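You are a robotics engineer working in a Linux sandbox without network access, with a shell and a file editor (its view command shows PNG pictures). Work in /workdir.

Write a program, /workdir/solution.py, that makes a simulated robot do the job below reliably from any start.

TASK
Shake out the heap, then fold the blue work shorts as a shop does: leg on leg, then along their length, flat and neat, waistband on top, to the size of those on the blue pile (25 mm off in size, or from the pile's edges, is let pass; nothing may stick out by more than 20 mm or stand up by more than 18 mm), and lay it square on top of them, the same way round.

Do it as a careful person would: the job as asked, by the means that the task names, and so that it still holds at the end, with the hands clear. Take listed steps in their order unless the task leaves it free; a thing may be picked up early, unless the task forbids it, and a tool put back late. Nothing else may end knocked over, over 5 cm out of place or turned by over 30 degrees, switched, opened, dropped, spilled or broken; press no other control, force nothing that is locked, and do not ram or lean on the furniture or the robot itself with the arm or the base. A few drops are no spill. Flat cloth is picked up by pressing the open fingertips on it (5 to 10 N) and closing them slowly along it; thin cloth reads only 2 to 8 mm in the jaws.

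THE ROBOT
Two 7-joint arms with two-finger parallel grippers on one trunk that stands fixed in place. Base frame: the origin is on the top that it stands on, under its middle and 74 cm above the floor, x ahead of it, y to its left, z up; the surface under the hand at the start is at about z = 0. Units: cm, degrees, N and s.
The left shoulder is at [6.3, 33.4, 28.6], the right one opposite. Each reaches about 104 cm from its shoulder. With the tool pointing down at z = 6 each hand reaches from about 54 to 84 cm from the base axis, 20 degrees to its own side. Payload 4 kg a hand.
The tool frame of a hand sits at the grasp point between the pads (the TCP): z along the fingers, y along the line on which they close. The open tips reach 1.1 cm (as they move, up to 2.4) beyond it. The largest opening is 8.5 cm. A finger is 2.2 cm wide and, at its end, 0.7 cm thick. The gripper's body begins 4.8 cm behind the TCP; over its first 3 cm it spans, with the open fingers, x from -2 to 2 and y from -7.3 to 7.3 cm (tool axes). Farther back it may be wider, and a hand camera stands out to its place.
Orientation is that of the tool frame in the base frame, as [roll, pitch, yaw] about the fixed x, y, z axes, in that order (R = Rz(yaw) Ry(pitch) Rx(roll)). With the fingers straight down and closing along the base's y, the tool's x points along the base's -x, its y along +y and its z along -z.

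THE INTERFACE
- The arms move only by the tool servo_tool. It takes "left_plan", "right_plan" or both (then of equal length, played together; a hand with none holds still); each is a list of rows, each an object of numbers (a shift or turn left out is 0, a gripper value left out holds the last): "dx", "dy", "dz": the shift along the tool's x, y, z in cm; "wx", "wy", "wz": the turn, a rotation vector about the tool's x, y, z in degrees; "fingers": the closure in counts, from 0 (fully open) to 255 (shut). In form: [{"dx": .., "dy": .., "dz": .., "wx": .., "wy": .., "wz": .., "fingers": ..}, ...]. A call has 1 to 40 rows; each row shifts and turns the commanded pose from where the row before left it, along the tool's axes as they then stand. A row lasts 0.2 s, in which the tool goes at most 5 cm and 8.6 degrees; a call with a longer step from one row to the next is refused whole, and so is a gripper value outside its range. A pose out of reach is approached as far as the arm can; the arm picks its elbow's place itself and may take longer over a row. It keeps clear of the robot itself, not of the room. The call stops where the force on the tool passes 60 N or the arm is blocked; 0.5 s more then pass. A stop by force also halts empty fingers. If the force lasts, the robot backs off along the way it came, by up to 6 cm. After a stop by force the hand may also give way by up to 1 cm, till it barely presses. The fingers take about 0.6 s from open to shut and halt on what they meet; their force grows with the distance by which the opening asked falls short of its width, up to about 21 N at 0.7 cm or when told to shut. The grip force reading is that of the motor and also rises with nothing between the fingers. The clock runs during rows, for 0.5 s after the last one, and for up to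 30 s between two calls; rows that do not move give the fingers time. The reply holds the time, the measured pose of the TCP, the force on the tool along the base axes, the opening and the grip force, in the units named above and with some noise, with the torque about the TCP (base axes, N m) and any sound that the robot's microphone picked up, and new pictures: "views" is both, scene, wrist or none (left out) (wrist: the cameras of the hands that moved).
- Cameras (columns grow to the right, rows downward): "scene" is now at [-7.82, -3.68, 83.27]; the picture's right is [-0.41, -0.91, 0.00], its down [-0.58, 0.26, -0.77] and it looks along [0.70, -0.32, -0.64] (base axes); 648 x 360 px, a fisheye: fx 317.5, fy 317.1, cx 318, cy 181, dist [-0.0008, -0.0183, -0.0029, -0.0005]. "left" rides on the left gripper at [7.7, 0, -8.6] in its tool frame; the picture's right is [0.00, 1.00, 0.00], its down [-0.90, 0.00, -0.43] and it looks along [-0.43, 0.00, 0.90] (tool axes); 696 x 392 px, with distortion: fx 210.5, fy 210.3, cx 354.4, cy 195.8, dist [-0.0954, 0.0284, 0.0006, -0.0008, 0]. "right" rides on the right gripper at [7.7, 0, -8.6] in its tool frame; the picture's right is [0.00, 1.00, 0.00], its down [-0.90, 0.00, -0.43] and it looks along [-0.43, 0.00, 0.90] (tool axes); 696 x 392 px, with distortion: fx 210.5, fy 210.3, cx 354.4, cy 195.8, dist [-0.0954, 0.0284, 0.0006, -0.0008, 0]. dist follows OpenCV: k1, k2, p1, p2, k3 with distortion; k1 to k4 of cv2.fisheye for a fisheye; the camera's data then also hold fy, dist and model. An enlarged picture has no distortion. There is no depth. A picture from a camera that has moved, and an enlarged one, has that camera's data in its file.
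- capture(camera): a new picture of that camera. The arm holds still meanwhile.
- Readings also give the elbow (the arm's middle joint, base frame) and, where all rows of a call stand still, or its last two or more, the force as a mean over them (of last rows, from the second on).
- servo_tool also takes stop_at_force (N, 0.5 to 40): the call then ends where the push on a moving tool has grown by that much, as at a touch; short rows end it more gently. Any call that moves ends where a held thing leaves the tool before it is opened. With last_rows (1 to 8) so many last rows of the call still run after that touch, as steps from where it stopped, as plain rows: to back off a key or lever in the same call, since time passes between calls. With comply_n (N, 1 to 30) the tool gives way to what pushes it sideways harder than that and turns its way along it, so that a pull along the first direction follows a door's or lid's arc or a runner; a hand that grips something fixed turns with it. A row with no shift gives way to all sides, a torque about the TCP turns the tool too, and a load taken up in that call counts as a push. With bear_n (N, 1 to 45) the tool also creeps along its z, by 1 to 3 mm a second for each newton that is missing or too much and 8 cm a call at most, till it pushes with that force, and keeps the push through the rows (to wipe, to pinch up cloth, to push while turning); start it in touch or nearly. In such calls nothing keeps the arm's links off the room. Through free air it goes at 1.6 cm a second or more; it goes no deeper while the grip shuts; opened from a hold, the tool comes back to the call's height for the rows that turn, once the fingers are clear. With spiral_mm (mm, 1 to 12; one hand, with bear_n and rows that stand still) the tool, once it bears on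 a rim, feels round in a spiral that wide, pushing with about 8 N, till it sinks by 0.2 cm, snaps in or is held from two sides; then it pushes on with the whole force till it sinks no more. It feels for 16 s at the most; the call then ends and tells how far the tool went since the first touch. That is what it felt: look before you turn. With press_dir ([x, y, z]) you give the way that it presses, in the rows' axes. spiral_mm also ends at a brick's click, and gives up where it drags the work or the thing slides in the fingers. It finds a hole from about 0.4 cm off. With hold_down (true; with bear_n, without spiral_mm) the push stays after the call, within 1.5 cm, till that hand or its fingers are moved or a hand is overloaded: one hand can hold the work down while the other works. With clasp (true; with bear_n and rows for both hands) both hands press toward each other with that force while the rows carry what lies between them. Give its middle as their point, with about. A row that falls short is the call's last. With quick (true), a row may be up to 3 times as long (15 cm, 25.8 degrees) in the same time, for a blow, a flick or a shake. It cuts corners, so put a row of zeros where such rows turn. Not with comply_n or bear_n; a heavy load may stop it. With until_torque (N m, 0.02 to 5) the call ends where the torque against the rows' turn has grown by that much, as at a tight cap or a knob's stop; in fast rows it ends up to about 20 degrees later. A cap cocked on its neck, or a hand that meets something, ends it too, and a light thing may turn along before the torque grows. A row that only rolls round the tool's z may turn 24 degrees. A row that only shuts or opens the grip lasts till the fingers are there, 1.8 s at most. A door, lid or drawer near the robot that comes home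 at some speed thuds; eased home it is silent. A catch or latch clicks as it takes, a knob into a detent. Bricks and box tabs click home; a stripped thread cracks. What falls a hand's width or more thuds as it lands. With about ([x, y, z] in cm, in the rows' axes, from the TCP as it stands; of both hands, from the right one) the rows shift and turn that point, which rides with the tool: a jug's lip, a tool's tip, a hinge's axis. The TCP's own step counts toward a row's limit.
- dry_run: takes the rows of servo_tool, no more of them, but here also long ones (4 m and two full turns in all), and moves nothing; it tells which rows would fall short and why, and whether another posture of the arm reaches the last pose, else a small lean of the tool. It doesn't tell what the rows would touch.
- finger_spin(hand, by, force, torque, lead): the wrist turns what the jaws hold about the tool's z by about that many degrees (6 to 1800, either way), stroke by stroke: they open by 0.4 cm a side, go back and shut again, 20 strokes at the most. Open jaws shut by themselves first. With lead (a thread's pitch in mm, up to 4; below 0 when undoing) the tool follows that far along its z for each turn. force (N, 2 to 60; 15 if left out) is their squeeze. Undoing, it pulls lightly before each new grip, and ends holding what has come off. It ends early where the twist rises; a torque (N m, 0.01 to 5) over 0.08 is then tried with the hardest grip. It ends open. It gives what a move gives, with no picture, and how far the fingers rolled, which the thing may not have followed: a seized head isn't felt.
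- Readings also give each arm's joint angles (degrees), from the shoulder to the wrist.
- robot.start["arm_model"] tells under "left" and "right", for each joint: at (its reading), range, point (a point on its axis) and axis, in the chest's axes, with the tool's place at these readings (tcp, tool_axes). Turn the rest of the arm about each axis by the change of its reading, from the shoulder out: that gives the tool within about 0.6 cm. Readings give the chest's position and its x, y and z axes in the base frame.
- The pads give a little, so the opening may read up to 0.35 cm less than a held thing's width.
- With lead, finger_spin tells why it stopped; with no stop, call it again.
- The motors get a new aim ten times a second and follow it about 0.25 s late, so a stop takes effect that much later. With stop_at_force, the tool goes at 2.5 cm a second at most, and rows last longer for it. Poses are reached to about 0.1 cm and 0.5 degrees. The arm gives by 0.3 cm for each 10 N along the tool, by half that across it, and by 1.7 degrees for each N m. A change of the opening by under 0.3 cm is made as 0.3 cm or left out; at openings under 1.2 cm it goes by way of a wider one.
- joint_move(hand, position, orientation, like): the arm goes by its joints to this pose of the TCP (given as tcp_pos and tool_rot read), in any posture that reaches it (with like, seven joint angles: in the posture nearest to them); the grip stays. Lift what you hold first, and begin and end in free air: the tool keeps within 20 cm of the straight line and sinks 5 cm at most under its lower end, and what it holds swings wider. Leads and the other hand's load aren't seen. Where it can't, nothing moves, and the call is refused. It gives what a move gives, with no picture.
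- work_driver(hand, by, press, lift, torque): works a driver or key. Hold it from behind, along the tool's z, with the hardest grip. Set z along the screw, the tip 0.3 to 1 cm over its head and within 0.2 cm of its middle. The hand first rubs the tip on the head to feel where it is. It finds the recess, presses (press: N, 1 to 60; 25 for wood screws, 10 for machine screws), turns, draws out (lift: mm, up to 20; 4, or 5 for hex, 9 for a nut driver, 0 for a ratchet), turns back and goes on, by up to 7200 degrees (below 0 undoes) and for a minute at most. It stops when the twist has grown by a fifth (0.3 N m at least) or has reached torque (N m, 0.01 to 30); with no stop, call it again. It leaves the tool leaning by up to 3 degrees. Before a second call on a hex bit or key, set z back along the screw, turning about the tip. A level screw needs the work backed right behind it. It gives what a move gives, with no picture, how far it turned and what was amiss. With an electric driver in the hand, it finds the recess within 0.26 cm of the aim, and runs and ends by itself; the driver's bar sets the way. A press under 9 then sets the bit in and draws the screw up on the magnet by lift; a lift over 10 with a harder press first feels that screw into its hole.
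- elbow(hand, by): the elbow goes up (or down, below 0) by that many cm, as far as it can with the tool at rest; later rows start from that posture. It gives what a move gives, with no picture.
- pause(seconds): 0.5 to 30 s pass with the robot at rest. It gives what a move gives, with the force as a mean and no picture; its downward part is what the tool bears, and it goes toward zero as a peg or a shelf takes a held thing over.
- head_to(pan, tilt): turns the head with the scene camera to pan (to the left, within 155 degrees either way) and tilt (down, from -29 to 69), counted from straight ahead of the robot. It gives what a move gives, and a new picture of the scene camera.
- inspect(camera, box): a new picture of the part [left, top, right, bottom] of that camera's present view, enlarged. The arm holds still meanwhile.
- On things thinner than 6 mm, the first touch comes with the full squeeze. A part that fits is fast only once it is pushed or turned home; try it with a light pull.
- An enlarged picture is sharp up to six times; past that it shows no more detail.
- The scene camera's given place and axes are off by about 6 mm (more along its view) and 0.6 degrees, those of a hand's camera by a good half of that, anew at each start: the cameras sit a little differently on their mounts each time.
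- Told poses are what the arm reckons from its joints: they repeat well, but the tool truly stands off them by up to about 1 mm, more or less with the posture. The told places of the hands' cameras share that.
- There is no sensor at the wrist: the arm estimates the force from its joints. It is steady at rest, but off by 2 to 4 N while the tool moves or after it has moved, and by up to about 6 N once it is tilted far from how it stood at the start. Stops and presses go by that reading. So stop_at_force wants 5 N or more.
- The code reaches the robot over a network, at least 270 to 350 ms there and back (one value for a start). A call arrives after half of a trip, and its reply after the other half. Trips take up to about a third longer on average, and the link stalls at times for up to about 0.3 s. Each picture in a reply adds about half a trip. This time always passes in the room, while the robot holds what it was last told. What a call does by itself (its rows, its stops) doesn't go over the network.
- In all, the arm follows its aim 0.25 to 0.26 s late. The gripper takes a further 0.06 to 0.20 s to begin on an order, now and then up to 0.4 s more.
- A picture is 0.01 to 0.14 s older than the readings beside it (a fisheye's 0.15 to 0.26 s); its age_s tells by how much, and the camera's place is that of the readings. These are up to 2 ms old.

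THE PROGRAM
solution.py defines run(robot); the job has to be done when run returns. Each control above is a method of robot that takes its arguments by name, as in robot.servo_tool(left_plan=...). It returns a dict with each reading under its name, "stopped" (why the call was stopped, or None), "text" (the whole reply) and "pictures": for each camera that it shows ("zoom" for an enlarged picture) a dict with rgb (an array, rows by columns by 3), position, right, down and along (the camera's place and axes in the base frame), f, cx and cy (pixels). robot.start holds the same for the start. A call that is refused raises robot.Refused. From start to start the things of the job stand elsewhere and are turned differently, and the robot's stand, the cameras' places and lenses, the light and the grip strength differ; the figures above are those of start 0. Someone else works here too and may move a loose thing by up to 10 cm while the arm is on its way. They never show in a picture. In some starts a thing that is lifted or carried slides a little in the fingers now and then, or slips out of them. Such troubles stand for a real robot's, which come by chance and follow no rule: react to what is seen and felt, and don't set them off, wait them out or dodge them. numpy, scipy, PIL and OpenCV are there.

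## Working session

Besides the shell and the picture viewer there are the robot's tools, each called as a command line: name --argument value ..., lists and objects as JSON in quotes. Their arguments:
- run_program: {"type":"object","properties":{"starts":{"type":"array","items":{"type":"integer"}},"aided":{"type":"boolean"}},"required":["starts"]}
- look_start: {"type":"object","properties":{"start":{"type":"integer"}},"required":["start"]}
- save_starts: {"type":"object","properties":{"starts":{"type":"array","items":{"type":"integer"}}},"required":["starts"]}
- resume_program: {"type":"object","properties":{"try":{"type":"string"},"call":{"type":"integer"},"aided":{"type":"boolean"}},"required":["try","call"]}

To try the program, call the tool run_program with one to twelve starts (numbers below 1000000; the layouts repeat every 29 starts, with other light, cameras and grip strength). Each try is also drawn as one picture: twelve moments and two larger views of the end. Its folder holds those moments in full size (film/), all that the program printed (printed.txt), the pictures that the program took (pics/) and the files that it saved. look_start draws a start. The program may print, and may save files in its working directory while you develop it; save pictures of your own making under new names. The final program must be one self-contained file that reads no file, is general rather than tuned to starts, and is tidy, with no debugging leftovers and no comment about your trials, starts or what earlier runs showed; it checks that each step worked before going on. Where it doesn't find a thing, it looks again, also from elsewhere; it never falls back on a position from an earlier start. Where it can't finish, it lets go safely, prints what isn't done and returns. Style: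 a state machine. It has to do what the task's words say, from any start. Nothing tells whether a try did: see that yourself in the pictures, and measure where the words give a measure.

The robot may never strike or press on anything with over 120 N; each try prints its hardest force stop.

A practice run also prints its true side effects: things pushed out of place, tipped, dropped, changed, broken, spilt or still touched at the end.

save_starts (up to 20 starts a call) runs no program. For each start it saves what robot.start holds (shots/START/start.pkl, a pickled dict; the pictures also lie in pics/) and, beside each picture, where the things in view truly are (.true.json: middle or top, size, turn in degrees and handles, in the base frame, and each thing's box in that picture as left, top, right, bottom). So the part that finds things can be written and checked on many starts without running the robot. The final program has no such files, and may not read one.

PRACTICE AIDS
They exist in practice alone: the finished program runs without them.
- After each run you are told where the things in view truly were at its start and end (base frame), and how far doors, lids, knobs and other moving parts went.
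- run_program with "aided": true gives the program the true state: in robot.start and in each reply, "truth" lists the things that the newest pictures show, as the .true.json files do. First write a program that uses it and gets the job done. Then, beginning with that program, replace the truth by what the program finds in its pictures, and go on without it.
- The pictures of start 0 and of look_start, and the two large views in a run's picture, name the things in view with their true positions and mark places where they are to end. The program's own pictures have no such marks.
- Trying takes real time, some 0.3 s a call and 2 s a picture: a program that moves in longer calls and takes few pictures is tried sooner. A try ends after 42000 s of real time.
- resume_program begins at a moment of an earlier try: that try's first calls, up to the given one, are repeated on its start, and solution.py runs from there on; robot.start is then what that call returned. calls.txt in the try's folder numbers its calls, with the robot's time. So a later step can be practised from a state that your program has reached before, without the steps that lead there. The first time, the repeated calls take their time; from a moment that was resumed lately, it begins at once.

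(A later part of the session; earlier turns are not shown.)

```bash
cd /workdir && cat src/d_job.py
```

```text
# ---------------------------------------------------------------- the job

# Trailing the shorts from one hand: its way along, and the height of their lowest corner if it hung free.
TRAIL_PATH = [(0, 3), (14, -1), (30, -8), (45, -17), (55, -27)]

# Ways of laying hanging cloth: the hands' distance before the end, and their height.
PAIR_PATH = [(44, 44), (31, 38), (19, 29), (8, 19), (0, 11)]
OPEN_PATH = [(50, 46.5), (38, 40), (26, 30), (8, 7), (0, 1.5)]
HALVED_PATH = [(34, 31), (32, 27.5), (23.5, 22.5), (11.5, 13.5), (3.5, 5.5), (0, 1.3)]
FOLD_PATH = [(35, 27), (28, 22.5), (21, 17.5), (13, 12.5), (4, 5), (0, 1.8)]
SHORT_FOLD_PATH = [(30, 27), (25, 22.5), (19.5, 17.5)] + FOLD_PATH[3:]
PAIR_SPANS = (52, 44)

# The shorts, leg on leg: first axis from the waist to the hems, second axis from
# the middle fold to the side seams.
HALVED = np.array([(0, 0), (0, 18.5), (4, 18.5), (26, 26.3), (45.5, 29), (45.5, 3), (26, 0)])
CROSS_FOLD = 26.5       # from the waist, at the side seams
LEG_WIDTH = 26.5        # along the cross fold
# Pinches at the cross fold, one after the other: inset from its ends, opening, and the most
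# that the one at the side seams may read (more is a double pleat, which the lower leg slips out of).
FOLD_PINCHES = [(3.6, 6.3, 0.95), (4.6, 6.8, 1.05), (3.2, 7.2, 2), (4.2, 5.8, 2)]
FOLDED_WIDTH = 31.1
ON_PILE = (-15.2, 13.4)     # where the waist end of the middle fold is to lie, in the axes of FOLDED

# The least that the two hands read when they hold both legs: side by side, and leg on leg.
TWO_HEMS, TWO_LEGS = (0.33, 0.33), (0.46, 0.42)

# Where the folded shorts are patted, in the axes of HALVED; the second round goes between the first's places.
PATS = [[(2.3, 19.5), (2.3, 17.5), (2.3, 15.5), (2.3, 3), (2.3, 1), (8, 1.5), (14, 1.5), (19, 1.5),
         (23, 1.5), (23.2, 4.5), (23.5, 9), (23.8, 14), (24.1, 19), (24.4, 23.5), (24.6, 26.5),
         (19, 24.5), (13.5, 22.5), (15, 28.5), (9, 28.5), (8, 20), (14, 12), (14, 8.5), (14, 5), (2.3, 2)],
        [(2.3, 13), (2.3, 10.5), (2.3, 8), (2.3, 5.5), (5, 1.5), (11, 1.5), (16.5, 1.5), (21, 3.5),
         (23.3, 6.7), (23.6, 11.5), (24, 16.5), (24.2, 21.3), (21.5, 26), (16, 24), (12, 26), (9, 23.5),
         (5.5, 18), (8, 14), (8, 9), (8, 5), (19, 7), (19, 13), (19, 19)]]

TIME_LIMIT = 1000       # s; after that the shorts aren't shaken out again
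FULL_ROUND = 220        # s, about, from the heap to the pile
MOST_SETBACKS = 12


class Job:
    """The states of the job. Each does one step or checks one, and names the next."""

    def __init__(self, robot):
        self.arms = Arms(robot)
        self.eye = Eye(robot, self.arms)
        self.random = np.random.default_rng(0)
        self.plan = None
        self.done = False
        self.light_tries = 0        # pinches that are to take the top leg alone, off shorts that lie leg on leg
        self.pats = None            # the rounds of patting still to do, once the shorts are over the pile

    def time_for(self, seconds):
        return self.arms.reply["time"] + seconds < VAR['limit']

    def look_round(self):
        """Finds the table and the pile, and chooses where to work."""
        arms, eye = self.arms, self.eye
        arms.home()
        eye.aim(0)
        eye.calibrate()
        arms.withdraw(fingers=0)
        eye.survey()
        eye.find_pile()
        eye.look_at_pile()
        self.plan = Plan(eye)
        return self.take_heap

    # -------------------------------------------------------- shaking out

    def take_heap(self):
        """Pinches the shorts, however they lie, near one of their ends."""
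        arms, eye = self.arms, self.eye
        mask = eye.search(eye.shorts_in, 1.5)
        if mask is None:
            raise Setback("the shorts aren't in sight")
        inner = depth(mask)
        places = GRID[(inner > min(2.2, 0.7 * inner.max())) & (eye.on_wood > 2)]
        if not len(places):
            raise Setback("the shorts lie at the table's edge")
        offsets = places - GRID[mask].mean(0)
        merit = np.hypot(*offsets.T) + 0.27 * offsets @ heading(self.random.uniform(0, 360))
        if self.light_tries:
            merit = 2 * offsets @ heading(self.plan.halved.angle + self.random.uniform(25, 50))
        merit -= 10 * short_of(value_at(eye.off_pile, places), 4.5)
        costs = {hand: effort(hand, places) - merit for hand in HANDS}
        hand = min(HANDS, key=lambda hand: costs[hand].min() + 0.02 * dist(places.mean(0), shoulder(hand)[:2]))
        place = places[costs[hand].argmin()]
        note('heap %s %s area %d' % (hand, place, area(mask)))  #DEV
        opening = LIGHT_PINCH if self.light_tries else 8.0
        self.light_tries = max(self.light_tries - 1, 0)
        arms.pinch({hand: Grip(place, bearing(place - shoulder(hand)[:2]), opening)}, over=0.3)
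        return self.held_by(hand)

    def held_by(self, hand):
        """Starts a round of shaking out from one hand."""
        self.arms.check_hold([hand])
        self.holder, self.tails, self.misses, self.light_tries, self.pats = hand, 0, 0, 0, None
        return self.shake_out

    def over_tail(self, u, z):
        return {self.holder: aloft(self.holder, self.plan.tail[self.holder].at(u, 0), z, self.tail_yaw)}

    def shake_out(self):
        """Shakes the shorts from one hand, and sees how far down they hang."""
        arms, eye, holder = self.arms, self.eye, self.holder
        if not self.time_for(0):
            return self.give_up
        spot, other = self.plan.tail[holder], OTHER[holder]
        self.tail_yaw = bearing(spot.origin - shoulder(holder)[:2]) + SIDE[holder] * self.random.uniform(0, 60)
        arms.move(arms.lift(22), {**arms.lift(40, [holder]), other: arms.rest_pose(other)},
                  self.over_tail(0, 79), step=8)
        arms.shake([holder], 10)
        arms.check_hold([holder])
        view = eye.view(PILE_TOP)
        if eye.pile_moved(view):
            self.plan = Plan(eye)
            return self.shake_out
        self.length = eye.hanging_length(view, holder)
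        note('hang L %.1f' % self.length); tell()  #DEV
        return self.take_tail

    def take_tail(self):
        """Trails the shorts over the table, and pinches their lowest corner with the other hand."""
        arms, eye, holder = self.arms, self.eye, self.holder
        picker, spot = OTHER[holder], self.plan.tail[holder]
        length = self.length + min(((66 if self.tails else 59) - self.length) / 2, 5) - 4 * (self.misses % 3)
        arms.move(*[self.over_tail(u, length + z) for u, z in TRAIL_PATH], step=6)
        if arms.twisted(holder):
            arms.unwind(holder, arms.poses[holder])
        arms.check_hold([holder])
        view = eye.around([spot.at(6, 0), spot.at(24, 0)], 22)
        mask = eye.shorts_in(view)
        if mask is not None:
            light = self.length < 46 and self.tails > 0 and self.misses % 2 == 0
            grips = choose_yaws({picker: tail_grip(mask, -spot.way, 2.5, light)})
            show('tail', view, mask, [], grips)  #DEV
            if eye.within_reach(grips[picker]):
                arms.pinch(grips)
        if not arms.holds(picker):
            self.misses += 1
            return self.shake_out
        self.tails, self.misses = self.tails + 1, 0
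        if self.length > 51 or self.tails > 2:
            self.keeper = None
            return self.held_by_both()
        arms.move(arms.lift(12, [picker]))
        arms.let_go([holder])
        self.holder = picker
        return self.shake_out

    def held_by_both(self):
        """Starts the tries at spreading the shorts with a new pair of grips."""
        self.pair_spot, self.spans, self.shifted, self.widest = self.plan.pair, list(PAIR_SPANS), False, 0
        return self.lay_pair

    def lay_pair(self):
        """Shakes and spreads the shorts by two far corners. These are both hems once the waistband lands last."""
        arms, spot, span = self.arms, self.pair_spot, self.spans[0]
        if not self.time_for(0):
            return self.give_up
        hold, back = Hold(arms, 26, yaw=-90), PAIR_PATH[0][0]
        start = spot.at(-back, 0)
        hold.carry(abreast(spot.at, short_of(start[0], 38) - back, span), 60)
        arms.shake(stroke=10)
        hold.middle = start
        hold.stretch(np.clip(self.widest - 3, 32, span), span + 2, 54)
        self.widest = max(self.widest, hold.span)
        arms.shake()
        hold.lay(spot.origin, spot.way, PAIR_PATH)
        return self.check_pair

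    def check_pair(self):
        """Looks for the waistband where the cloth landed last."""
        arms, eye, spot = self.arms, self.eye, self.pair_spot
        view = eye.around([spot.at(-24, 14), spot.at(-24, -14)], 24)
        near_hands = spot.local(GRID)[..., 0] > -10
        band = Band(view, eye.shorts_uncut(view), eye.pile_mask | near_hands, spot.angle)
        self.apex = tail_grip(eye.shorts(view), -spot.way, 5)
        show('pair', view, eye.shorts_uncut(view), list(band.corners.values()), {'left': self.apex})  #DEV
        found = band.length > 19 and abs(wrap(band.angle - spot.angle)) < 30
        if band.whole:
            marks = spot.local(np.linspace(*band.corners.values(), 5))
            marks = np.r_[marks, marks[[0, -1]] + [(4.5, -2), (4.5, 2)]]
        elif found:
            marks = np.c_[np.full(5, spot.local(band.middle)[0]), np.linspace(-19, 19, 5)]
        else:
            marks = spot.local([self.apex.place])
        free = eye.free(spot.at(*marks.T), 0.6) if len(marks) > 1 else eye.within_reach(self.apex)
        if band.whole and free:
            arms.let_go()
            self.corners, self.open_lays, self.regrips = band.corners, 0, 0
            return self.lay_open
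        if not free and not self.shifted and (len(marks) > 1 or self.keeper is None):
            if len(marks) == 1 and value_at(eye.off_pile, self.apex.place) < 4:
                marks = np.r_[marks, marks + 9 * unit(spot.local(eye.pile[0]) - marks[0])]
            self.pair_spot, self.shifted = self.plan.pair_for(marks), True
            return self.lay_pair
        if found and len(self.spans) > 1:
            self.spans.pop(0)
            self.pair_spot = self.plan.pair_for(marks - (3, 0))
            return self.lay_pair
        return self.take_apex if self.keeper is None else self.hang_afresh

    def take_apex(self):
        """One hand gives up its corner for the one that landed farthest behind."""
        arms, place = self.arms, self.apex.place
        aside = self.widest > 45 and abs(self.pair_spot.local(place)[1]) > 5
        hands = sorted(HANDS, key=lambda hand: dist(place, arms.xy(hand)) if aside else hand != self.holder)
        able = [hand for hand in hands if dist(place, arms.xy(OTHER[hand])) > 22
                and efforts({hand: place[None], OTHER[hand]: arms.xy(OTHER[hand])[None]}) < 10]
        log('apex', hands, able)  #DEV
        if not able or not self.eye.within_reach(self.apex):
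            self.keeper = OTHER[self.holder]
            return self.hang_afresh
        self.keeper = OTHER[able[0]]
        arms.let_go(able[:1])
        arms.pinch(choose_yaws({able[0]: self.apex}))
        arms.check_hold()
        return self.held_by_both()

    def hang_afresh(self):
        """The shorts are twisted between the hands; they untwist when they hang from one."""
        self.arms.let_go([OTHER[self.keeper]])
        return self.held_by(self.keeper)

    def lay_open(self):
        """Shakes the shorts out by the corners of the waistband and lays them open."""
        arms, spot, (middle, angle, width) = self.arms, self.plan.open, between(self.corners)
        self.open_lays += 1
        grips = {hand: Grip(placed((2.3, SIDE[hand] * (width / 2 - 1.9)), middle, angle), angle + 90, 4.6)
                 for hand in HANDS}
        arms.pinch(choose_yaws(grips, abreast(spot.at, 2, 31)))
        arms.check_hold()
        hold = Hold(arms, arms.span() + np.clip(WAIST - width - 0.6, 0, 1.5))
        hold.carry(abreast(spot.at, OPEN_PATH[0][0] - 1, 31), 53)
        arms.shake(stroke=7)
        side_look(self, 'whang')  #DEV
        hold.lay(spot.at(1, 0), -spot.way, OPEN_PATH)
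        hold.release(-1.5 * spot.way, 4.0)
        arms.withdraw()
        return self.check_open

    def check_open(self):
        """The waistband must lie straight, and both legs drawn out to their length."""
        eye, spot = self.eye, self.plan.open
        view = eye.around([spot.at(u, v) for u in (8, 38) for v in (-14, 14)], 16)
        mask = eye.shorts_uncut(view)
        band = Band(view, mask, eye.pile_mask, spot.angle)
        self.corners = band.corners if band.whole else waist_corners(mask, spot)
        show('open', view, mask, list((self.corners or {}).values()))  #DEV
        if self.corners is None:
            raise Setback("the waistband isn't where it was laid")
        middle, angle, width = between(self.corners)
        edge = front(local(GRID[mask], middle, angle), np.arange(-3, 3.1, 0.5))
        self.lying = Spot(placed((edge, 0), middle, angle), angle)
        middle, ends = leg_ends(view, self.lying) or (0, [0, 0])
        log('NOTE ends', round(middle, 1), ends, 'w %.1f' % width)  #DEV
        leeway = 0.5 * (self.open_lays - 1)
        straight = band.length > 20 and abs(width - WAIST) < 2.8 + leeway
        if straight and min(ends) > LENGTH - 3.1 - leeway and np.ptp(ends) < 2.3 + leeway:
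            self.slack = np.clip(LENGTH - 1.2 - np.mean(ends), 0, 1.2)
            self.hem, self.strokes = (min(np.mean(ends), min(ends) + 0.5) - 3.1, middle), 0
            return self.check_gap(view)
        if self.open_lays > 3:
            raise Setback("the shorts won't lie straight")
        return self.lay_open

    # -------------------------------------------------------- folding

    def check_gap(self, view):
        """The legs must lie so close that one open hand takes both."""
        u, v = self.hem
        v, self.gap = gap_at(view, self.lying, u, v)
        self.hem = u, v
        log('NOTE gap %.1f at %.1f %.1f' % (self.gap, u, v))  #DEV
        if self.gap < 4.3 or self.strokes > 1:
            return self.take_middle
        rows = [(row, *gap_at(view, self.lying, row, v)) for row in np.arange(u, 29, -0.5)]
        self.stroke = min(rows, key=lambda row: abs(row[2] - 6.0))
        return self.close_gap

    def close_gap(self):
        """Strokes the legs towards each other."""
        arms, lying, (u, v, gap) = self.arms, self.lying, self.stroke
        hand = OTHER[self.plan.waist_hand]
        self.strokes += 1
        stroke = Grip(lying.at(u, v), lying.angle, 8.5, rest=max(2.5, 9.2 - gap))
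        arms.pinch(choose_yaws({hand: stroke}), force=6)
        arms.withdraw([hand], fingers=closure(stroke.rest + 0.7))
        view = self.eye.around([lying.at(36, 0)], 20)
        show('gap', view, view.cloth)  #DEV
        return self.check_gap(view)

    def take_middle(self):
        """Pinches the middle of the waistband with one hand, and both legs' inner hems with the other."""
        lying, waist_hand, (u, v) = self.lying, self.plan.waist_hand, self.hem
        more = 0.9 * (self.regrips % 2) + 0.4 * (self.regrips // 2)
        grips = {waist_hand: Grip(lying.at(3.8 + more, 0), lying.angle, 5.0 + more),
                 OTHER[waist_hand]: Grip(lying.at(u - more, v), lying.angle,
                                         np.clip(self.gap + 5.2 + more, 5.5, 8.5))}
        if self.arms.grasp(choose_yaws(grips, endwise(self.plan.halved.at, 0, waist_hand)), TWO_HEMS):
            self.regrips = 0
            return self.lay_halved
        self.regrips += 1
        if self.regrips > 3:
            raise Setback("one hand can't get hold of both legs")
        return self.take_middle if self.regrips % 2 else self.check_open

    def lay_halved(self):
        """Hangs the shorts by their middle line, so that leg meets leg, and lays them flat."""
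        arms, spot = self.arms, self.plan.halved
        hold = Hold(arms, arms.span() + 0.7 + self.slack)
        hold.carry(endwise(spot.at, HALVED_PATH[0][0] - 10, self.plan.waist_hand), 38)
        note('carried')  #DEV
        arms.shake(stroke=7)
        side_look(self, 'hhang')  #DEV
        if not arms.both_hold(TWO_HEMS):
            raise Setback("a leg slipped out of the fingers")
        way = heading(spot.angle - 90)
        hold.lay(spot.at(LENGTH / 2, 2), way, HALVED_PATH)
        hold.release(4.5 * way, 3.5)
        arms.withdraw()
        return self.check_halved

    def check_halved(self):
        """The outline must be that of one leg, with the waistband square across its end."""
        eye, spot = self.eye, self.plan.halved
        view = eye.around(placed(HALVED, spot.origin, spot.angle), 9)
        mask = eye.shorts(view)
        guesses = [np.r_[spot.at(u, v), spot.angle + turn]
                   for u, v, turn in itertools.product((-3, 0, 3), (-4, -1, 2), (-6, 0, 6))]
        misfit, origin, angle = fit_outline(HALVED, mask, view.covered | eye.pile_mask, guesses)
        points = local(GRID[mask], origin, angle)
        corner = front(points, np.arange(3, 16, 0.5)), front(points[:, ::-1], np.arange(3, 26, 0.5))
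        self.lying, self.points = Spot(placed(corner, origin, angle), angle), points - corner
        plain, *seam = band_seam(view, self.lying)
        log('NOTE halved %.3f' % misfit, origin.round(1), round(angle, 1), 'area', round(area(mask)), 'seam', np.round([plain, *seam], 3))  #DEV
        show('halved', view, mask, [], None, placed(HALVED, origin, angle))  #DEV
        neat = misfit < 0.135 and spot.local(origin)[1] < 4 and plain > 0.03 and np.ptp(seam) < 2.6
        if misfit > 0.25 or not neat and self.time_for(FULL_ROUND):
            self.light_tries = 2
            raise Setback("leg doesn't lie on leg")
        eye.look_at_pile()
        return self.take_cross_fold

    def take_cross_fold(self):
        """Pinches both ends of the cross fold, which slants so that the folded shorts get the pile's width."""
        lying, points = self.lying, self.points
        line = points[abs(points[:, 0] - CROSS_FOLD) < 1.2, 1]
        right, left = np.percentile(line, (0.5, 99.5))
        outward, hem = points @ (0.3, 1), HALVED[4]
        if self.eye.free(lying.at(*hem), 1):
            hem = points[outward > np.percentile(outward, 99.8)].mean(0)
        slant = np.clip((FOLDED_WIDTH + 0.9 - hem[1]) / (2 * max(hem[0] - CROSS_FOLD, 8)), 0, 0.1)
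        inset, opening, most = FOLD_PINCHES[self.regrips]
        half = max((left - right) / 2 - inset - max(left - right - LEG_WIDTH, 0), 8.4)
        ends = {hand: (left + right) / 2 + SIDE[hand] * half for hand in HANDS}
        marks = {hand: (CROSS_FOLD + slant * (v - 24), v) for hand, v in ends.items()}
        log('fold', np.round([left, right], 1), hem.round(1), slant.round(3))  #DEV
        centre, angle = self.eye.pile
        self.goal = Spot(placed(ON_PILE, centre, angle), angle - 90)
        self.places = {hand: self.goal.at(u + 1.1 - opening / 2, v) for hand, (u, v) in marks.items()}
        grips = {hand: Grip(lying.at(*mark), lying.angle + 90 - np.degrees(slant), opening)
                 for hand, mark in marks.items()}
        if self.arms.grasp(choose_yaws(grips, self.places), TWO_LEGS, (most, 2), over=0.4, force=9):
            return self.lay_on_pile
        self.regrips += 1
        if self.regrips == len(FOLD_PINCHES):
            self.light_tries = 2
            raise Setback("the hands can't get hold of both legs")
        return self.take_cross_fold

    def lay_on_pile(self):
        """Lifts the shorts by their cross fold and lays them on the pile, waistband on top."""
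        arms, places = self.arms, self.places
        hold = Hold(arms, arms.span() + 0.2)
        way = heading(bearing(places["left"] - places["right"]) - 90)
        cramped = any(dist(places[hand] - FOLD_PATH[0][0] * way, shoulder(hand)[:2]) < 13 for hand in HANDS)
        path = SHORT_FOLD_PATH if cramped else FOLD_PATH
        hold.carry({hand: place - path[0][0] * way for hand, place in places.items()}, 37)
        note('carried')  #DEV
        arms.shake(stroke=5)
        side_look(self, 'fhang')  #DEV
        if not arms.both_hold(TWO_LEGS) and self.time_for(FULL_ROUND):
            raise Setback("a leg slipped out of the fingers")
        self.pats = list(PATS)
        hold.lay((places["left"] + places["right"]) / 2, way, path, PILE_TOP)
        hold.release(1.5 * way, 3.5)
        arms.withdraw()
        final_look(self, 'placed')  #DEV
        return self.pat_flat

    def pat_flat(self):
        """Presses the folds and the waistband flat with the fingertips."""
        arms, goal = self.arms, self.goal
        if not self.pats:
            return self.check_done
        places, yaw = goal.at(*np.transpose(self.pats.pop(0))), goal.angle + 90
        efforts_by_hand = np.array([effort(hand, places, 4, yaw) for hand in HANDS])
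        main = efforts_by_hand.sum(1).argmin()
        others = efforts_by_hand[main] > efforts_by_hand[1 - main] + 4
        for hand, share in ((HANDS[main], places[~others]), (HANDS[1 - main], places[others])):
            if len(share):
                grip = choose_yaws({hand: Grip(share.mean(0), yaw, 2.5)})[hand]
                arms.pat(hand, [level(hand, place, PILE_TOP + 0.15, grip.yaw) for place in share], grip.opening)
        final_look(self, 'placed')  #DEV
        return self.pat_flat

    def check_done(self):
        """Nothing may stick out over the pile, and the waistband must lie on top along its edge."""
        eye, (centre, angle) = self.eye, self.eye.pile
        view = eye.from_hand(centre, PILE_TOP + 1)
        mask = eye.pieces(opened(view.cloth, 0.5), 300)
        points = local(GRID[mask[0]], centre, angle) if mask else np.full((1, 2), 99.0)
        low, high = points.min(0), points.max(0)
        plain, *seam = band_seam(view, self.goal)
        log('NOTE done', low.round(1), high.round(1), 'seam', np.round([plain, *seam], 3))  #DEV
        show('done', view, mask[0] if mask else None, poly=placed([(-15.85, -13.9), (15.85, -13.9), (15.85, 13.9), (-15.85, 13.9)], centre, angle), z=4.2)  #DEV
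        final_look(self, 'final')  #DEV
        inside = np.all(np.r_[-low, high] - np.tile(PILE_SIZE, 2) / 2 < (1.8, 2.2, 2.1, 1.6))
        self.done = inside and plain > 0.03 and 1.8 < min(seam) < 6.4 and np.ptp(seam) < 3
        if self.done:
            return None
        return self.take_back if self.time_for(FULL_ROUND) else self.give_up

    # -------------------------------------------------------- setbacks

    def take_back(self):
        """Takes badly folded shorts off the pile again, by the waistband or else by the cross fold."""
        arms = self.arms
        for mark, opening in (((3, 14), LIGHT_PINCH), ((3, 4), 5), ((20, 8), 5), ((20, 18), 6)):
            place = self.goal.at(*mark)
            hand = min(HANDS, key=lambda hand: effort(hand, place[None]))
            arms.pinch(choose_yaws({hand: Grip(place, self.goal.angle + 90, opening)}), over=PILE_TOP + 0.3)
            if arms.holds(hand):
                return self.held_by(hand)
            arms.withdraw([hand], fingers=closure(4))
        self.pats = None
        return self.take_heap

    def single_hold(self):
        """Leaves the shorts to one hand at most and clears the other away. Returns the holder or None."""
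        arms = self.arms

        def drawback(hand):
            return arms.width(hand) + 0.15 * (hand != arms.latest) + effort(hand, arms.xy(hand)[None], 20)[0] / 30

        holder = min(filter(arms.holds, HANDS), key=drawback, default=None)
        free = [hand for hand in HANDS if hand != holder]
        arms.let_go(free)
        arms.play({hand: [raised(arms.poses[hand], z) for z in (4, 8, 12)] for hand in free})
        if holder is not None and dist(arms.xy(holder), arms.rest_pose(OTHER[holder])[:2]) < 35:
            arms.move(arms.lift(30, [holder]), {holder: aloft(holder, np.array([45, 0]), 45, arms.yaw(holder))})
        arms.home(free)
        if holder is not None and arms.twisted(holder):
            xy = arms.xy(holder)
            arms.unwind(holder, aloft(holder, xy, 40, bearing(xy - shoulder(holder)[:2])))
        return holder

    def recover(self):
        """Goes on from a hand that still holds the shorts, or else from the heap."""
        if self.plan is None:
            return self.look_round
        holder = self.single_hold()
        if holder is None and self.pats is not None:
            return self.pat_flat
        if not self.time_for(0):
            return self.give_up
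        return self.take_heap if holder is None else self.held_by(holder)

    def give_up(self):
        """Lays down what a hand still holds, on bare wood, and clears the hands away."""
        arms = self.arms
        if self.plan is not None and any(arms.holds(hand) for hand in HANDS):
            self.holder = self.single_hold()
            self.tail_yaw = arms.yaw(self.holder)
            arms.move(arms.lift(40, [self.holder]), self.over_tail(0, 70), self.over_tail(14, 35),
                      self.over_tail(14, 10), step=6)
        arms.let_go()
        arms.withdraw()
        return None


def run(robot):
    job = Job(robot)
    begin(job)  #DEV
    state, setbacks = job.look_round, 0
    while state is not None and setbacks < MOST_SETBACKS + 3:
        try:
            log('==', state.__name__)  #DEV
            job.arms.raise_elbows()
            state = state()
        except (Setback, robot.Refused) as setback:
            print("Setback:", setback)
            log('SETBACK', setback); note('setback')  #DEV
            setbacks += 1
            state = job.recover if setbacks < MOST_SETBACKS else job.give_up
        if state == job.give_up and VAR['quit']: return  #DEV
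    if state is not None:
        job.arms.let_go()
    print("The shorts lie folded on the pile." if job.done else "Not done: the shorts aren't folded." if job.pats is None
          else "Not done: the shorts don't lie neatly on the pile.")
```

```bash
cd /workdir && cat src/b_arms.py
```

```text
# ---------------------------------------------------------------- arms
#
# A pose is [x, y, z, yaw, lean_x, lean_y]: the place of the shut fingertips, the
# side on which the hand's camera stands, and where the fingers point off the plumb.

UPPER_ARM, FOREARM, HAND = 42.1, 31.4, 33.4
CURL = 0.045    # cm that held cloth runs ahead of the fingertips, for each degree of lean
DOWN = np.diag([1.0, -1.0, -1.0])
# The knuckles and the camera's corners, from the fingertips, in the tool's axes.
BULGES = np.array([(0, 7, -8.5), (0, -7, -8.5), (10, 4, -10), (10, -4, -10)])


def shoulder(hand):
    return np.array([6.0, 33.0 * SIDE[hand], 28.6])


def tool_axes(pose):
    lean = Rotation.from_rotvec([pose[5], -pose[4], 0], degrees=True)
    return (lean * Rotation.from_euler("z", pose[3], degrees=True)).as_matrix() @ DOWN


def posture(hand, tip, leans):
    """For each lean: how far the arm is from being at ease, and its upper arm's angle from upright."""
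    size = np.linalg.norm(leans, axis=-1, keepdims=True) + 1e-9
    axis = np.concatenate([np.sin(np.radians(size)) * leans / size, -np.cos(np.radians(size))], -1)
    wrist = tip - HAND * axis - shoulder(hand)
    span, out = np.linalg.norm(wrist, axis=-1), np.linalg.norm(wrist[..., :2], axis=-1)
    rise = np.arctan2(wrist[..., 2], out)

    def corner(side, other):
        return np.arccos(np.clip((side ** 2 + span ** 2 - other ** 2) / (2 * side * span), -1, 1))

    slope = rise - corner(FOREARM, UPPER_ARM)
    along = np.cos(slope) * (wrist[..., :2] * axis[..., :2]).sum(-1) / out + np.sin(slope) * axis[..., 2]
    bend = np.degrees(np.arccos(np.clip(along, -1, 1)))
    return (np.maximum.reduce([0 * span, span - 70.5, 30 - span, 15 - out, (bend - 106) / 2]),
            90 - np.degrees(rise + corner(UPPER_ARM, FOREARM)))


def eased(hand, pose, way=None):
    """The pose with the least added lean, along a given way or else the arm's, that is at ease.

    An upright upper arm is shunned too, as the arm winds itself up there.
    """
    pose = np.array(pose, float)
    if way is None:
        way = unit(pose[:2] - shoulder(hand)[:2])
    amounts = np.arange(-60, 101.0)
    leans = pose[4:] + amounts[:, None] * way
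    strain, tilt = posture(hand, pose[:3], leans)
    pose[4:] = leans[np.argmin(100 * strain + 3 * short_of(tilt, 9) + abs(amounts))]
    return pose


def aloft(hand, xy, z, yaw):
    return eased(hand, np.r_[xy, z, yaw, 0, 0])


def level(hand, xy, z, yaw):
    """A pose with both fingertips at the height z, leaning no more than the reach needs.

    A hand that must lean far stays higher, so that no other part of it comes lower.
    """
    pose = eased(hand, np.r_[xy, z, yaw, 0, 0], heading(yaw))
    if np.hypot(*pose[4:]) > 50 or posture(hand, pose[:3], pose[4:])[0] > 0.5:
        pose = aloft(hand, xy, z, yaw)
    up = tool_axes(pose)[2]
    pose[2] += max(1.1 * np.hypot(*up[:2]), -(BULGES @ up).min() - 0.5)
    return pose


def raised(pose, by):
    return pose + [0, 0, by, 0, 0, 0]


def shifted(pose, by):
    return pose + np.r_[by, 0, 0, 0, 0]


def closure(opening):
    return int(round(255 * (1 - opening / 8.5)))


class Setback(Exception):
    """A step didn't work; the cloth has to be taken up afresh."""


class Arms:
    """The two arms, moved along poses."""

    def __init__(self, robot):
        self.robot = robot
        self.poses = {}
        self.shut = dict.fromkeys(HANDS, False)
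        self.latest = None      # the hand that pinched last
        self.holding = []       # the hands that should have held on through the last rows
        self.read(robot.start)

    def read(self, reply):
        self.reply = reply
        for hand in HANDS:
            axes = self.axes(hand)
            tip = self.tcp(hand) + TIP * axes[:, 2]
            lean = np.degrees(np.arccos(np.clip(-axes[2, 2], -1, 1))) * unit(axes[:2, 2])
            yaw = bearing((tool_axes([0, 0, 0, 0, *lean]) @ DOWN).T @ axes[:, 0])
            out = bearing(tip - shoulder(hand))
            self.poses[hand] = np.r_[tip, out + wrap(yaw - out), lean]
        return reply

    def tcp(self, hand):
        return np.array(self.reply[hand + "_tcp_pos"], float)

    def axes(self, hand):
        return Rotation.from_euler("xyz", self.reply[hand + "_tool_rot"], degrees=True).as_matrix()

    def xy(self, hand):
        return self.poses[hand][:2]

    def yaw(self, hand):
        return self.poses[hand][3]

    def width(self, hand):
        return self.reply[hand + "_width"]

    def holds(self, hand):
        return self.shut[hand] and self.width(hand) > 0.12

    def span(self):
        return float(dist(self.poses["left"][:3], self.poses["right"][:3]))

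    def links(self):
        """The arms' white links as rods (end, end, radius)."""
        rods = []
        for hand in HANDS:
            top, elbow = shoulder(hand), np.array(self.reply[hand + "_elbow"], float)
            wrist, flange = self.tcp(hand) - np.outer((31, 18), self.axes(hand)[:, 2])
            rods += [(top * [1, 1, 0], top, 6), (top, elbow, 7), (elbow, wrist, 6), (wrist, flange, 5.5)]
        return rods

    def grippers(self):
        """The dark grippers, with their cameras, as rods."""
        rods = []
        for hand in HANDS:
            tcp, (front, _, along) = self.tcp(hand), self.axes(hand).T
            palm = tcp - 9 * along
            rods += [(tcp - 18 * along, palm, 5.5), (palm, palm + 7 * front, 4), (palm, tcp, 3)]
        return rods

    def fingers(self, hand):
        """The open fingers as rods."""
        tcp, (_, across, along) = self.tcp(hand), self.axes(hand).T
        return [(tcp + side * 5 * across + 1.5 * along, tcp + side * 6 * across - 6 * along, 2)
                for side in (1, -1)] + [(tcp - 6 * along - 5 * across, tcp - 6 * along + 5 * across, 2.5)]

    def rows(self, hand, poses, fingers):
        place, axes, rows = self.tcp(hand), self.axes(hand), []
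        for i, pose in enumerate(poses):
            to_axes = tool_axes(pose)
            to_place = pose[:3] - TIP * to_axes[:, 2]
            turn = Rotation.from_matrix(axes.T @ to_axes).as_rotvec(degrees=True)
            row = dict(zip(("dx", "dy", "dz", "wx", "wy", "wz"),
                           map(float, np.r_[axes.T @ (to_place - place), turn])))
            if fingers is not None:
                counts = np.atleast_1d(fingers)
                row["fingers"] = int(counts[min(i, len(counts) - 1)])
                self.shut[hand] = row["fingers"] == 255
            rows.append(row)
            place, axes = to_place, to_axes
        return rows

    def play(self, paths, fingers=None, **options):
        """Runs one row for each pose. Fingers: counts for all hands, or by hand."""
        counts = fingers if isinstance(fingers, dict) else dict.fromkeys(paths, fingers)
        self.holding = [hand for hand in HANDS if self.holds(hand) and counts.get(hand) is None]
        plans = {hand + "_plan": self.rows(hand, poses, counts.get(hand))
                 for hand, poses in paths.items()}
        return self.read(self.robot.servo_tool(**plans, **options))

    def route(self, stations, step):
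        """Poses, one for each row, that lead the hands together through the stations."""
        turn = 7.5 if step < 5 else min(2.2 * step, 22)
        here = {hand: self.poses[hand] for station in stations for hand in station}
        paths = {hand: [] for hand in here}
        for station in stations:
            goal = {hand: np.asarray(station.get(hand, here[hand]), float) for hand in here}
            ts = np.linspace(0, 1, 41)
            fine = {hand: np.array([here[hand] + t * (goal[hand] - here[hand]) for t in ts])
                    for hand in here}
            for hand in here:
                fine[hand][1:] = [eased(hand, pose) if pose[2] > 7 else pose for pose in fine[hand][1:]]
                goal[hand] = fine[hand][-1]
            moves = np.array([np.diff(poses, axis=0) for poses in fine.values()])
            turns = np.linalg.norm(moves[..., 3:], axis=-1)
            shifts = np.linalg.norm(moves[..., :3], axis=-1) + TIP * np.radians(turns)
            clock = np.r_[0, np.cumsum(np.maximum(shifts / step, turns / turn).max(0) + 1e-6)]
            ticks = np.linspace(0, clock[-1], int(np.ceil(clock[-1])) + 1)[1:]
            for hand in here:
                paths[hand] += list(np.stack([np.interp(ticks, clock, c) for c in fine[hand].T], -1))
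            here = goal
        return paths

    def move(self, *stations, step=9.0, fingers=None):
        """Moves through stations, each a pose by hand, at step cm a row."""
        paths = self.route(stations, step)
        for _ in range(4):
            for first in range(0, len(next(iter(paths.values()))), 40):
                part = {hand: poses[first:first + 40] for hand, poses in paths.items()}
                reply = self.play(part, fingers, quick=step > 5 or first > 0)
                self.check_stop(reply)
                self.check_clear(part)
                gaps = np.max([dist(np.array(poses)[:, :3], self.poses[hand][:3])
                               for hand, poses in part.items()], axis=0)
                if gaps[-1] > 1.2 or reply["stopped"]:
                    break
            else:
                return
            log('SHORT', gaps[-1].round(1), reply['text'].replace('\n', ' | '))  #DEV
            self.raise_elbows()
            rest = range(first + min(gaps.argmin() + 1, len(gaps) - 1), len(next(iter(paths.values()))))
            paths = self.route([{hand: poses[i] for hand, poses in paths.items()} for i in rest], step)
        if gaps[-1] > 4:
            raise Setback("an arm can't get where it should")

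    def swing(self, start, goal):
        """Stations that lead free hands round their shoulders rather than close past them."""
        stations = [{} for _ in range(4)]
        for hand in goal:
            centre = shoulder(hand)[:2]
            a, b = start[hand][:2] - centre, goal[hand][:2] - centre
            for station, t in zip(stations, (0.25, 0.5, 0.75, 1)):
                pose = (1 - t) * start[hand] + t * goal[hand]
                pose[:2] = centre + (((1 - t) * np.hypot(*a) + t * np.hypot(*b))
                                     * heading((1 - t) * bearing(a) + t * bearing(b)))
                station[hand] = eased(hand, pose) if t < 1 else pose
        return stations

    def rest_pose(self, hand):
        return np.array([40.0, 56.0 * SIDE[hand], 26, 0, 0, 0])

    def unwind(self, hand, pose):
        """Goes to a pose by the joints, into the usual posture: elbow up and wrist unwound."""
        axes, out = tool_axes(pose), bearing(pose[:3] - shoulder(hand))
        try:
            self.read(self.robot.joint_move(
                hand=hand, position=(pose[:3] - TIP * axes[:, 2]).tolist(),
                orientation=Rotation.from_matrix(axes).as_euler("xyz", degrees=True).tolist(),
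                like=[-SIDE[hand] * out, 18, 0, 90, 0, 72, SIDE[hand] * out]))
        except self.robot.Refused:
            log('REFUSED unwind', hand)  #DEV
            self.move(*self.swing(self.poses, {hand: pose}))

    def home(self, hands=HANDS):
        """Sends hands to their rest poses, first the one that is most on the other's side."""
        for hand in sorted(hands, key=lambda hand: SIDE[hand] * self.xy(hand)[1]):
            self.unwind(hand, self.rest_pose(hand))

    def twisted(self, hand):
        """Whether the arm has wound itself far from its usual posture."""
        joints = self.reply[hand + "_joint angles"]
        out = bearing(self.poses[hand][:3] - shoulder(hand))
        return abs(joints[0] + SIDE[hand] * out) > 80 or abs(joints[2]) > 100 or abs(joints[4]) > 80

    def raise_elbows(self):
        """Brings up an elbow that has drifted sideways; the hands stay where they are."""
        for hand in HANDS:
            _, tilt, drift = self.reply[hand + "_joint angles"][:3]
            if tilt > 12 and 45 < abs(drift) < 100:
                note('elbow ' + hand)  #DEV
                self.read(self.robot.elbow(hand=hand, by=20))
                note('  ->')  #DEV

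    def lift(self, z, hands=HANDS):
        """A station straight above the hands, at z or higher."""
        return {hand: raised(self.poses[hand], max(0, z - self.poses[hand][2])) for hand in hands}

    def withdraw(self, hands=HANDS, fingers=None):
        """Straight up from the cloth, and out of the head camera's way."""
        up = self.lift(14, hands)
        self.move({hand: raised(self.poses[hand], 2) for hand in hands}, up,
                  *self.swing(up, {hand: self.rest_pose(hand) for hand in hands}), step=12, fingers=fingers)
        self.home([hand for hand in hands if self.twisted(hand)])

    def let_go(self, hands=HANDS, opening=5.0):
        self.play({hand: [self.poses[hand]] * 2 for hand in hands}, closure(opening))

    def reach(self, low, openings):
        """Brings free hands down on poses by hand, from above."""
        for hand in filter(self.twisted, low):
            self.move(self.lift(18, [hand]))
            self.home([hand])
        start = self.lift(12, low)
        self.move(start, *self.swing(start, {hand: raised(pose, 11) for hand, pose in low.items()}),
                  *[{hand: raised(pose, z) for hand, pose in low.items()} for z in (4.6, 3, 1.4, 0, 0)],
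                  fingers={hand: closure(openings[hand]) for hand in low})

    def pinch(self, grips, over=0.0, force=7):
        """Presses the open tips on the cloth and closes them slowly along it."""
        self.reach({hand: level(hand, grip.place, over + 0.5, grip.yaw) for hand, grip in grips.items()},
                   {hand: grip.opening for hand, grip in grips.items()})
        self.latest = next(iter(grips))
        for _ in range(2):
            stop = self.work_fingers(grips, np.r_[0, 0, 0, np.linspace(0, 1, 7)], force)["stopped"]
            note('pinch')  #DEV
            if not stop:
                return
            log('STOP pinch', stop)  #DEV
        self.let_go(grips)
        raise Setback("a pinch was stopped: " + stop)

    def work_fingers(self, grips, shares, force):
        """Moves the pressing fingertips through shares of their grips' closing."""
        return self.play({hand: [self.poses[hand]] * len(shares) for hand in grips},
                         {hand: [closure(grip.opening + share * (grip.rest - grip.opening)) for share in shares]
                          for hand, grip in grips.items()}, bear_n=force)

    def both_hold(self, least, most=(2, 2)):
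        """Whether what the left and the right hand hold is as thick as it should be."""
        return all(low < self.width(hand) < high for hand, low, high in zip(HANDS, least, most))

    def grasp(self, grips, least, most=(2, 2), over=0.0, force=8):
        """Pinches with both hands, and tells whether they hold the right thickness, also when lifted a little.

        If they don't, they spread the cloth out again and leave it.
        """
        self.pinch(grips, over, force)
        if self.both_hold(least):
            low = dict(self.poses)
            self.move(self.lift(3.5), step=3)
            note('lifted')  #DEV
            if self.both_hold(least, most):
                return True
            self.move(low, step=3)
        self.work_fingers(grips, np.linspace(0.8, 0, 6), force)
        self.withdraw()
        return False

    def pat(self, hand, poses, opening):
        """Dabs the fingertips down on each pose in turn, and withdraws."""
        start = self.lift(12, [hand])
        self.move(start, *self.swing(start, {hand: raised(poses[0], 8)}), fingers=closure(opening))
        self.move(*[{hand: raised(pose, z)} for pose in poses for z in (6.5, 3.2, 1.1, 0, 0, 0, 4, 6.5)], step=7)
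        self.withdraw([hand])

    def shake(self, hands=HANDS, stroke=8):
        reply = self.play({hand: [raised(self.poses[hand], -stroke), self.poses[hand]] * 2
                           + [self.poses[hand]] * 2 for hand in hands}, quick=True)
        self.check_stop(reply)

    def check_stop(self, reply):
        """A stop is harmless only if it is for cloth that left a hand, and no hand has lost its hold by that."""
        if reply["stopped"]:
            log('STOP', reply['stopped'])  #DEV
            if "left the tool" not in reply["stopped"]:
                raise Setback("a move was stopped: " + reply["stopped"])
            self.check_hold(self.holding)

    def check_clear(self, hands):
        for hand in hands:
            if np.linalg.norm(self.reply[hand + "_ft_force"]) > 26:
                raise Setback("the %s hand met something" % hand)

    def check_hold(self, hands=HANDS):
        for hand in hands:
            if not self.holds(hand):
                raise Setback("the %s hand doesn't hold the cloth" % hand)


class Grip:
    """A pinch: its place and yaw, and the openings before and after."""

    def __init__(self, place, yaw, opening, rest=0.0):
        self.place, self.yaw, self.opening, self.rest = np.asarray(place, float), yaw, opening, rest

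    def tips(self):
        return placed([(0, self.opening / 2), (0, -self.opening / 2)], self.place, self.yaw)


def roll(hand, place, yaw):
    """How far a wrist is rolled from its middle."""
    return abs(yaw - bearing(place - shoulder(hand)[:2]))


def choose_yaws(grips, later=None):
    """Turns each grip by half a turn or not, to leave the wrists the most room.

    Later holds the places by hand to which the cloth is then carried.
    """
    hands = list(grips)
    axis = bearing(grips["left"].place - grips["right"].place) if later else 0
    turn = wrap(bearing(later["left"] - later["right"]) - axis) if later else 0

    def cost(yaws):
        rolls = [roll(hand, grips[hand].place, yaw) for hand, yaw in zip(hands, yaws)]
        if later is None:
            return max(rolls)
        rolls += [roll(hand, later[hand], yaw + turn) for hand, yaw in zip(hands, yaws)]
        one, other = (grips[hand].place + np.outer((6, 8.5, 11), heading(yaw)) for hand, yaw in zip(hands, yaws))
        camera_under = sum(0.1 * short_of(90, dist(later[hand], shoulder(hand)[:2])) * angle
                           for hand, angle in zip(hands, rolls[2:]))
        return max(rolls) + 0.1 * sum(rolls) + camera_under + 60 * short_of(dist(one[:, None], other).min(), 6)

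    options = [wrap(grips[hand].yaw, 180) + np.array([-180, 0, 180]) for hand in hands]
    for hand, yaw in zip(hands, min(itertools.product(*options), key=cost)):
        grips[hand].yaw = float(yaw)
    return grips


class Hold:
    """Cloth that hangs between the two hands, which keep their distance and their yaws to it."""

    def __init__(self, arms, span, yaw=None):
        self.arms, self.span = arms, span
        self.middle = (arms.xy("left") + arms.xy("right")) / 2
        self.axis = bearing(arms.xy("left") - arms.xy("right"))
        self.yaws = {hand: arms.yaw(hand) - self.axis if yaw is None else yaw for hand in HANDS}

    def station(self, middle, z, make=aloft):
        half = self.span / 2 * heading(self.axis)
        return {hand: make(hand, middle + SIDE[hand] * half, z, self.axis + self.yaws[hand]) for hand in HANDS}

    def carry(self, places, z):
        """Lifts the cloth, and brings the hands over places by hand."""
        start, axis, goal = self.middle, self.axis, (places["left"] + places["right"]) / 2
        turn = wrap(bearing(places["left"] - places["right"]) - axis)
        stations = [self.arms.lift(6), self.station(start, 0.55 * z)]
        for share in np.linspace(0, 1, 3 + int(abs(turn) / 20))[1:]:
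            self.axis = axis + share * turn
            stations.append(self.station(start + share * (goal - start), z * min(1, 0.55 + share)))
        self.middle = goal
        self.arms.move(*stations, step=8)
        self.arms.check_hold()

    def stretch(self, least, most, z):
        """Draws the hands apart at a height till the cloth is taut, then gives it some slack."""
        arms, stations, self.span = self.arms, [], least
        arms.move(self.station(self.middle, z), step=4)
        for self.span in np.linspace(least, most, 2 + int((most - least) / 2))[1:]:
            stations.append(self.station(self.middle, z))
        arms.play({hand: [station[hand] for station in stations] for hand in HANDS}, stop_at_force=6)
        self.span = arms.span() - 2
        log('span', round(arms.span(), 1))  #DEV
        arms.move(self.station(self.middle, z))

    def lay(self, end, way, path, over=0.0, step=7.0):
        """Draws the cloth out along a way, by a path of (distance before the end, height).

        A hand that leans forward stays back a little, as the cloth curls out ahead of its tips.
        """
        self.middle = end
        stations = [self.station(end - back * way, over + z, aloft if z > 4 else level) for back, z in path]
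        self.arms.move(*[{hand: shifted(pose, -CURL * max(pose[4:] @ way, 0) * way) for hand, pose in station.items()}
                         for station in stations], step=step)
        self.arms.check_hold()

    def release(self, sweep, opening):
        """Opens the hands and sweeps each a little way, so that the pinched pleat falls over."""
        arms, paths = self.arms, {}
        for hand in HANDS:
            pose = raised(arms.poses[hand], 0.4 * opening * abs(arms.axes(hand)[2, 1]))
            paths[hand] = [eased(hand, shifted(pose, share * sweep)) for share in (0, 0.2, 0.6, 1, 1)]
        arms.play(paths, closure(opening), quick=True)
```

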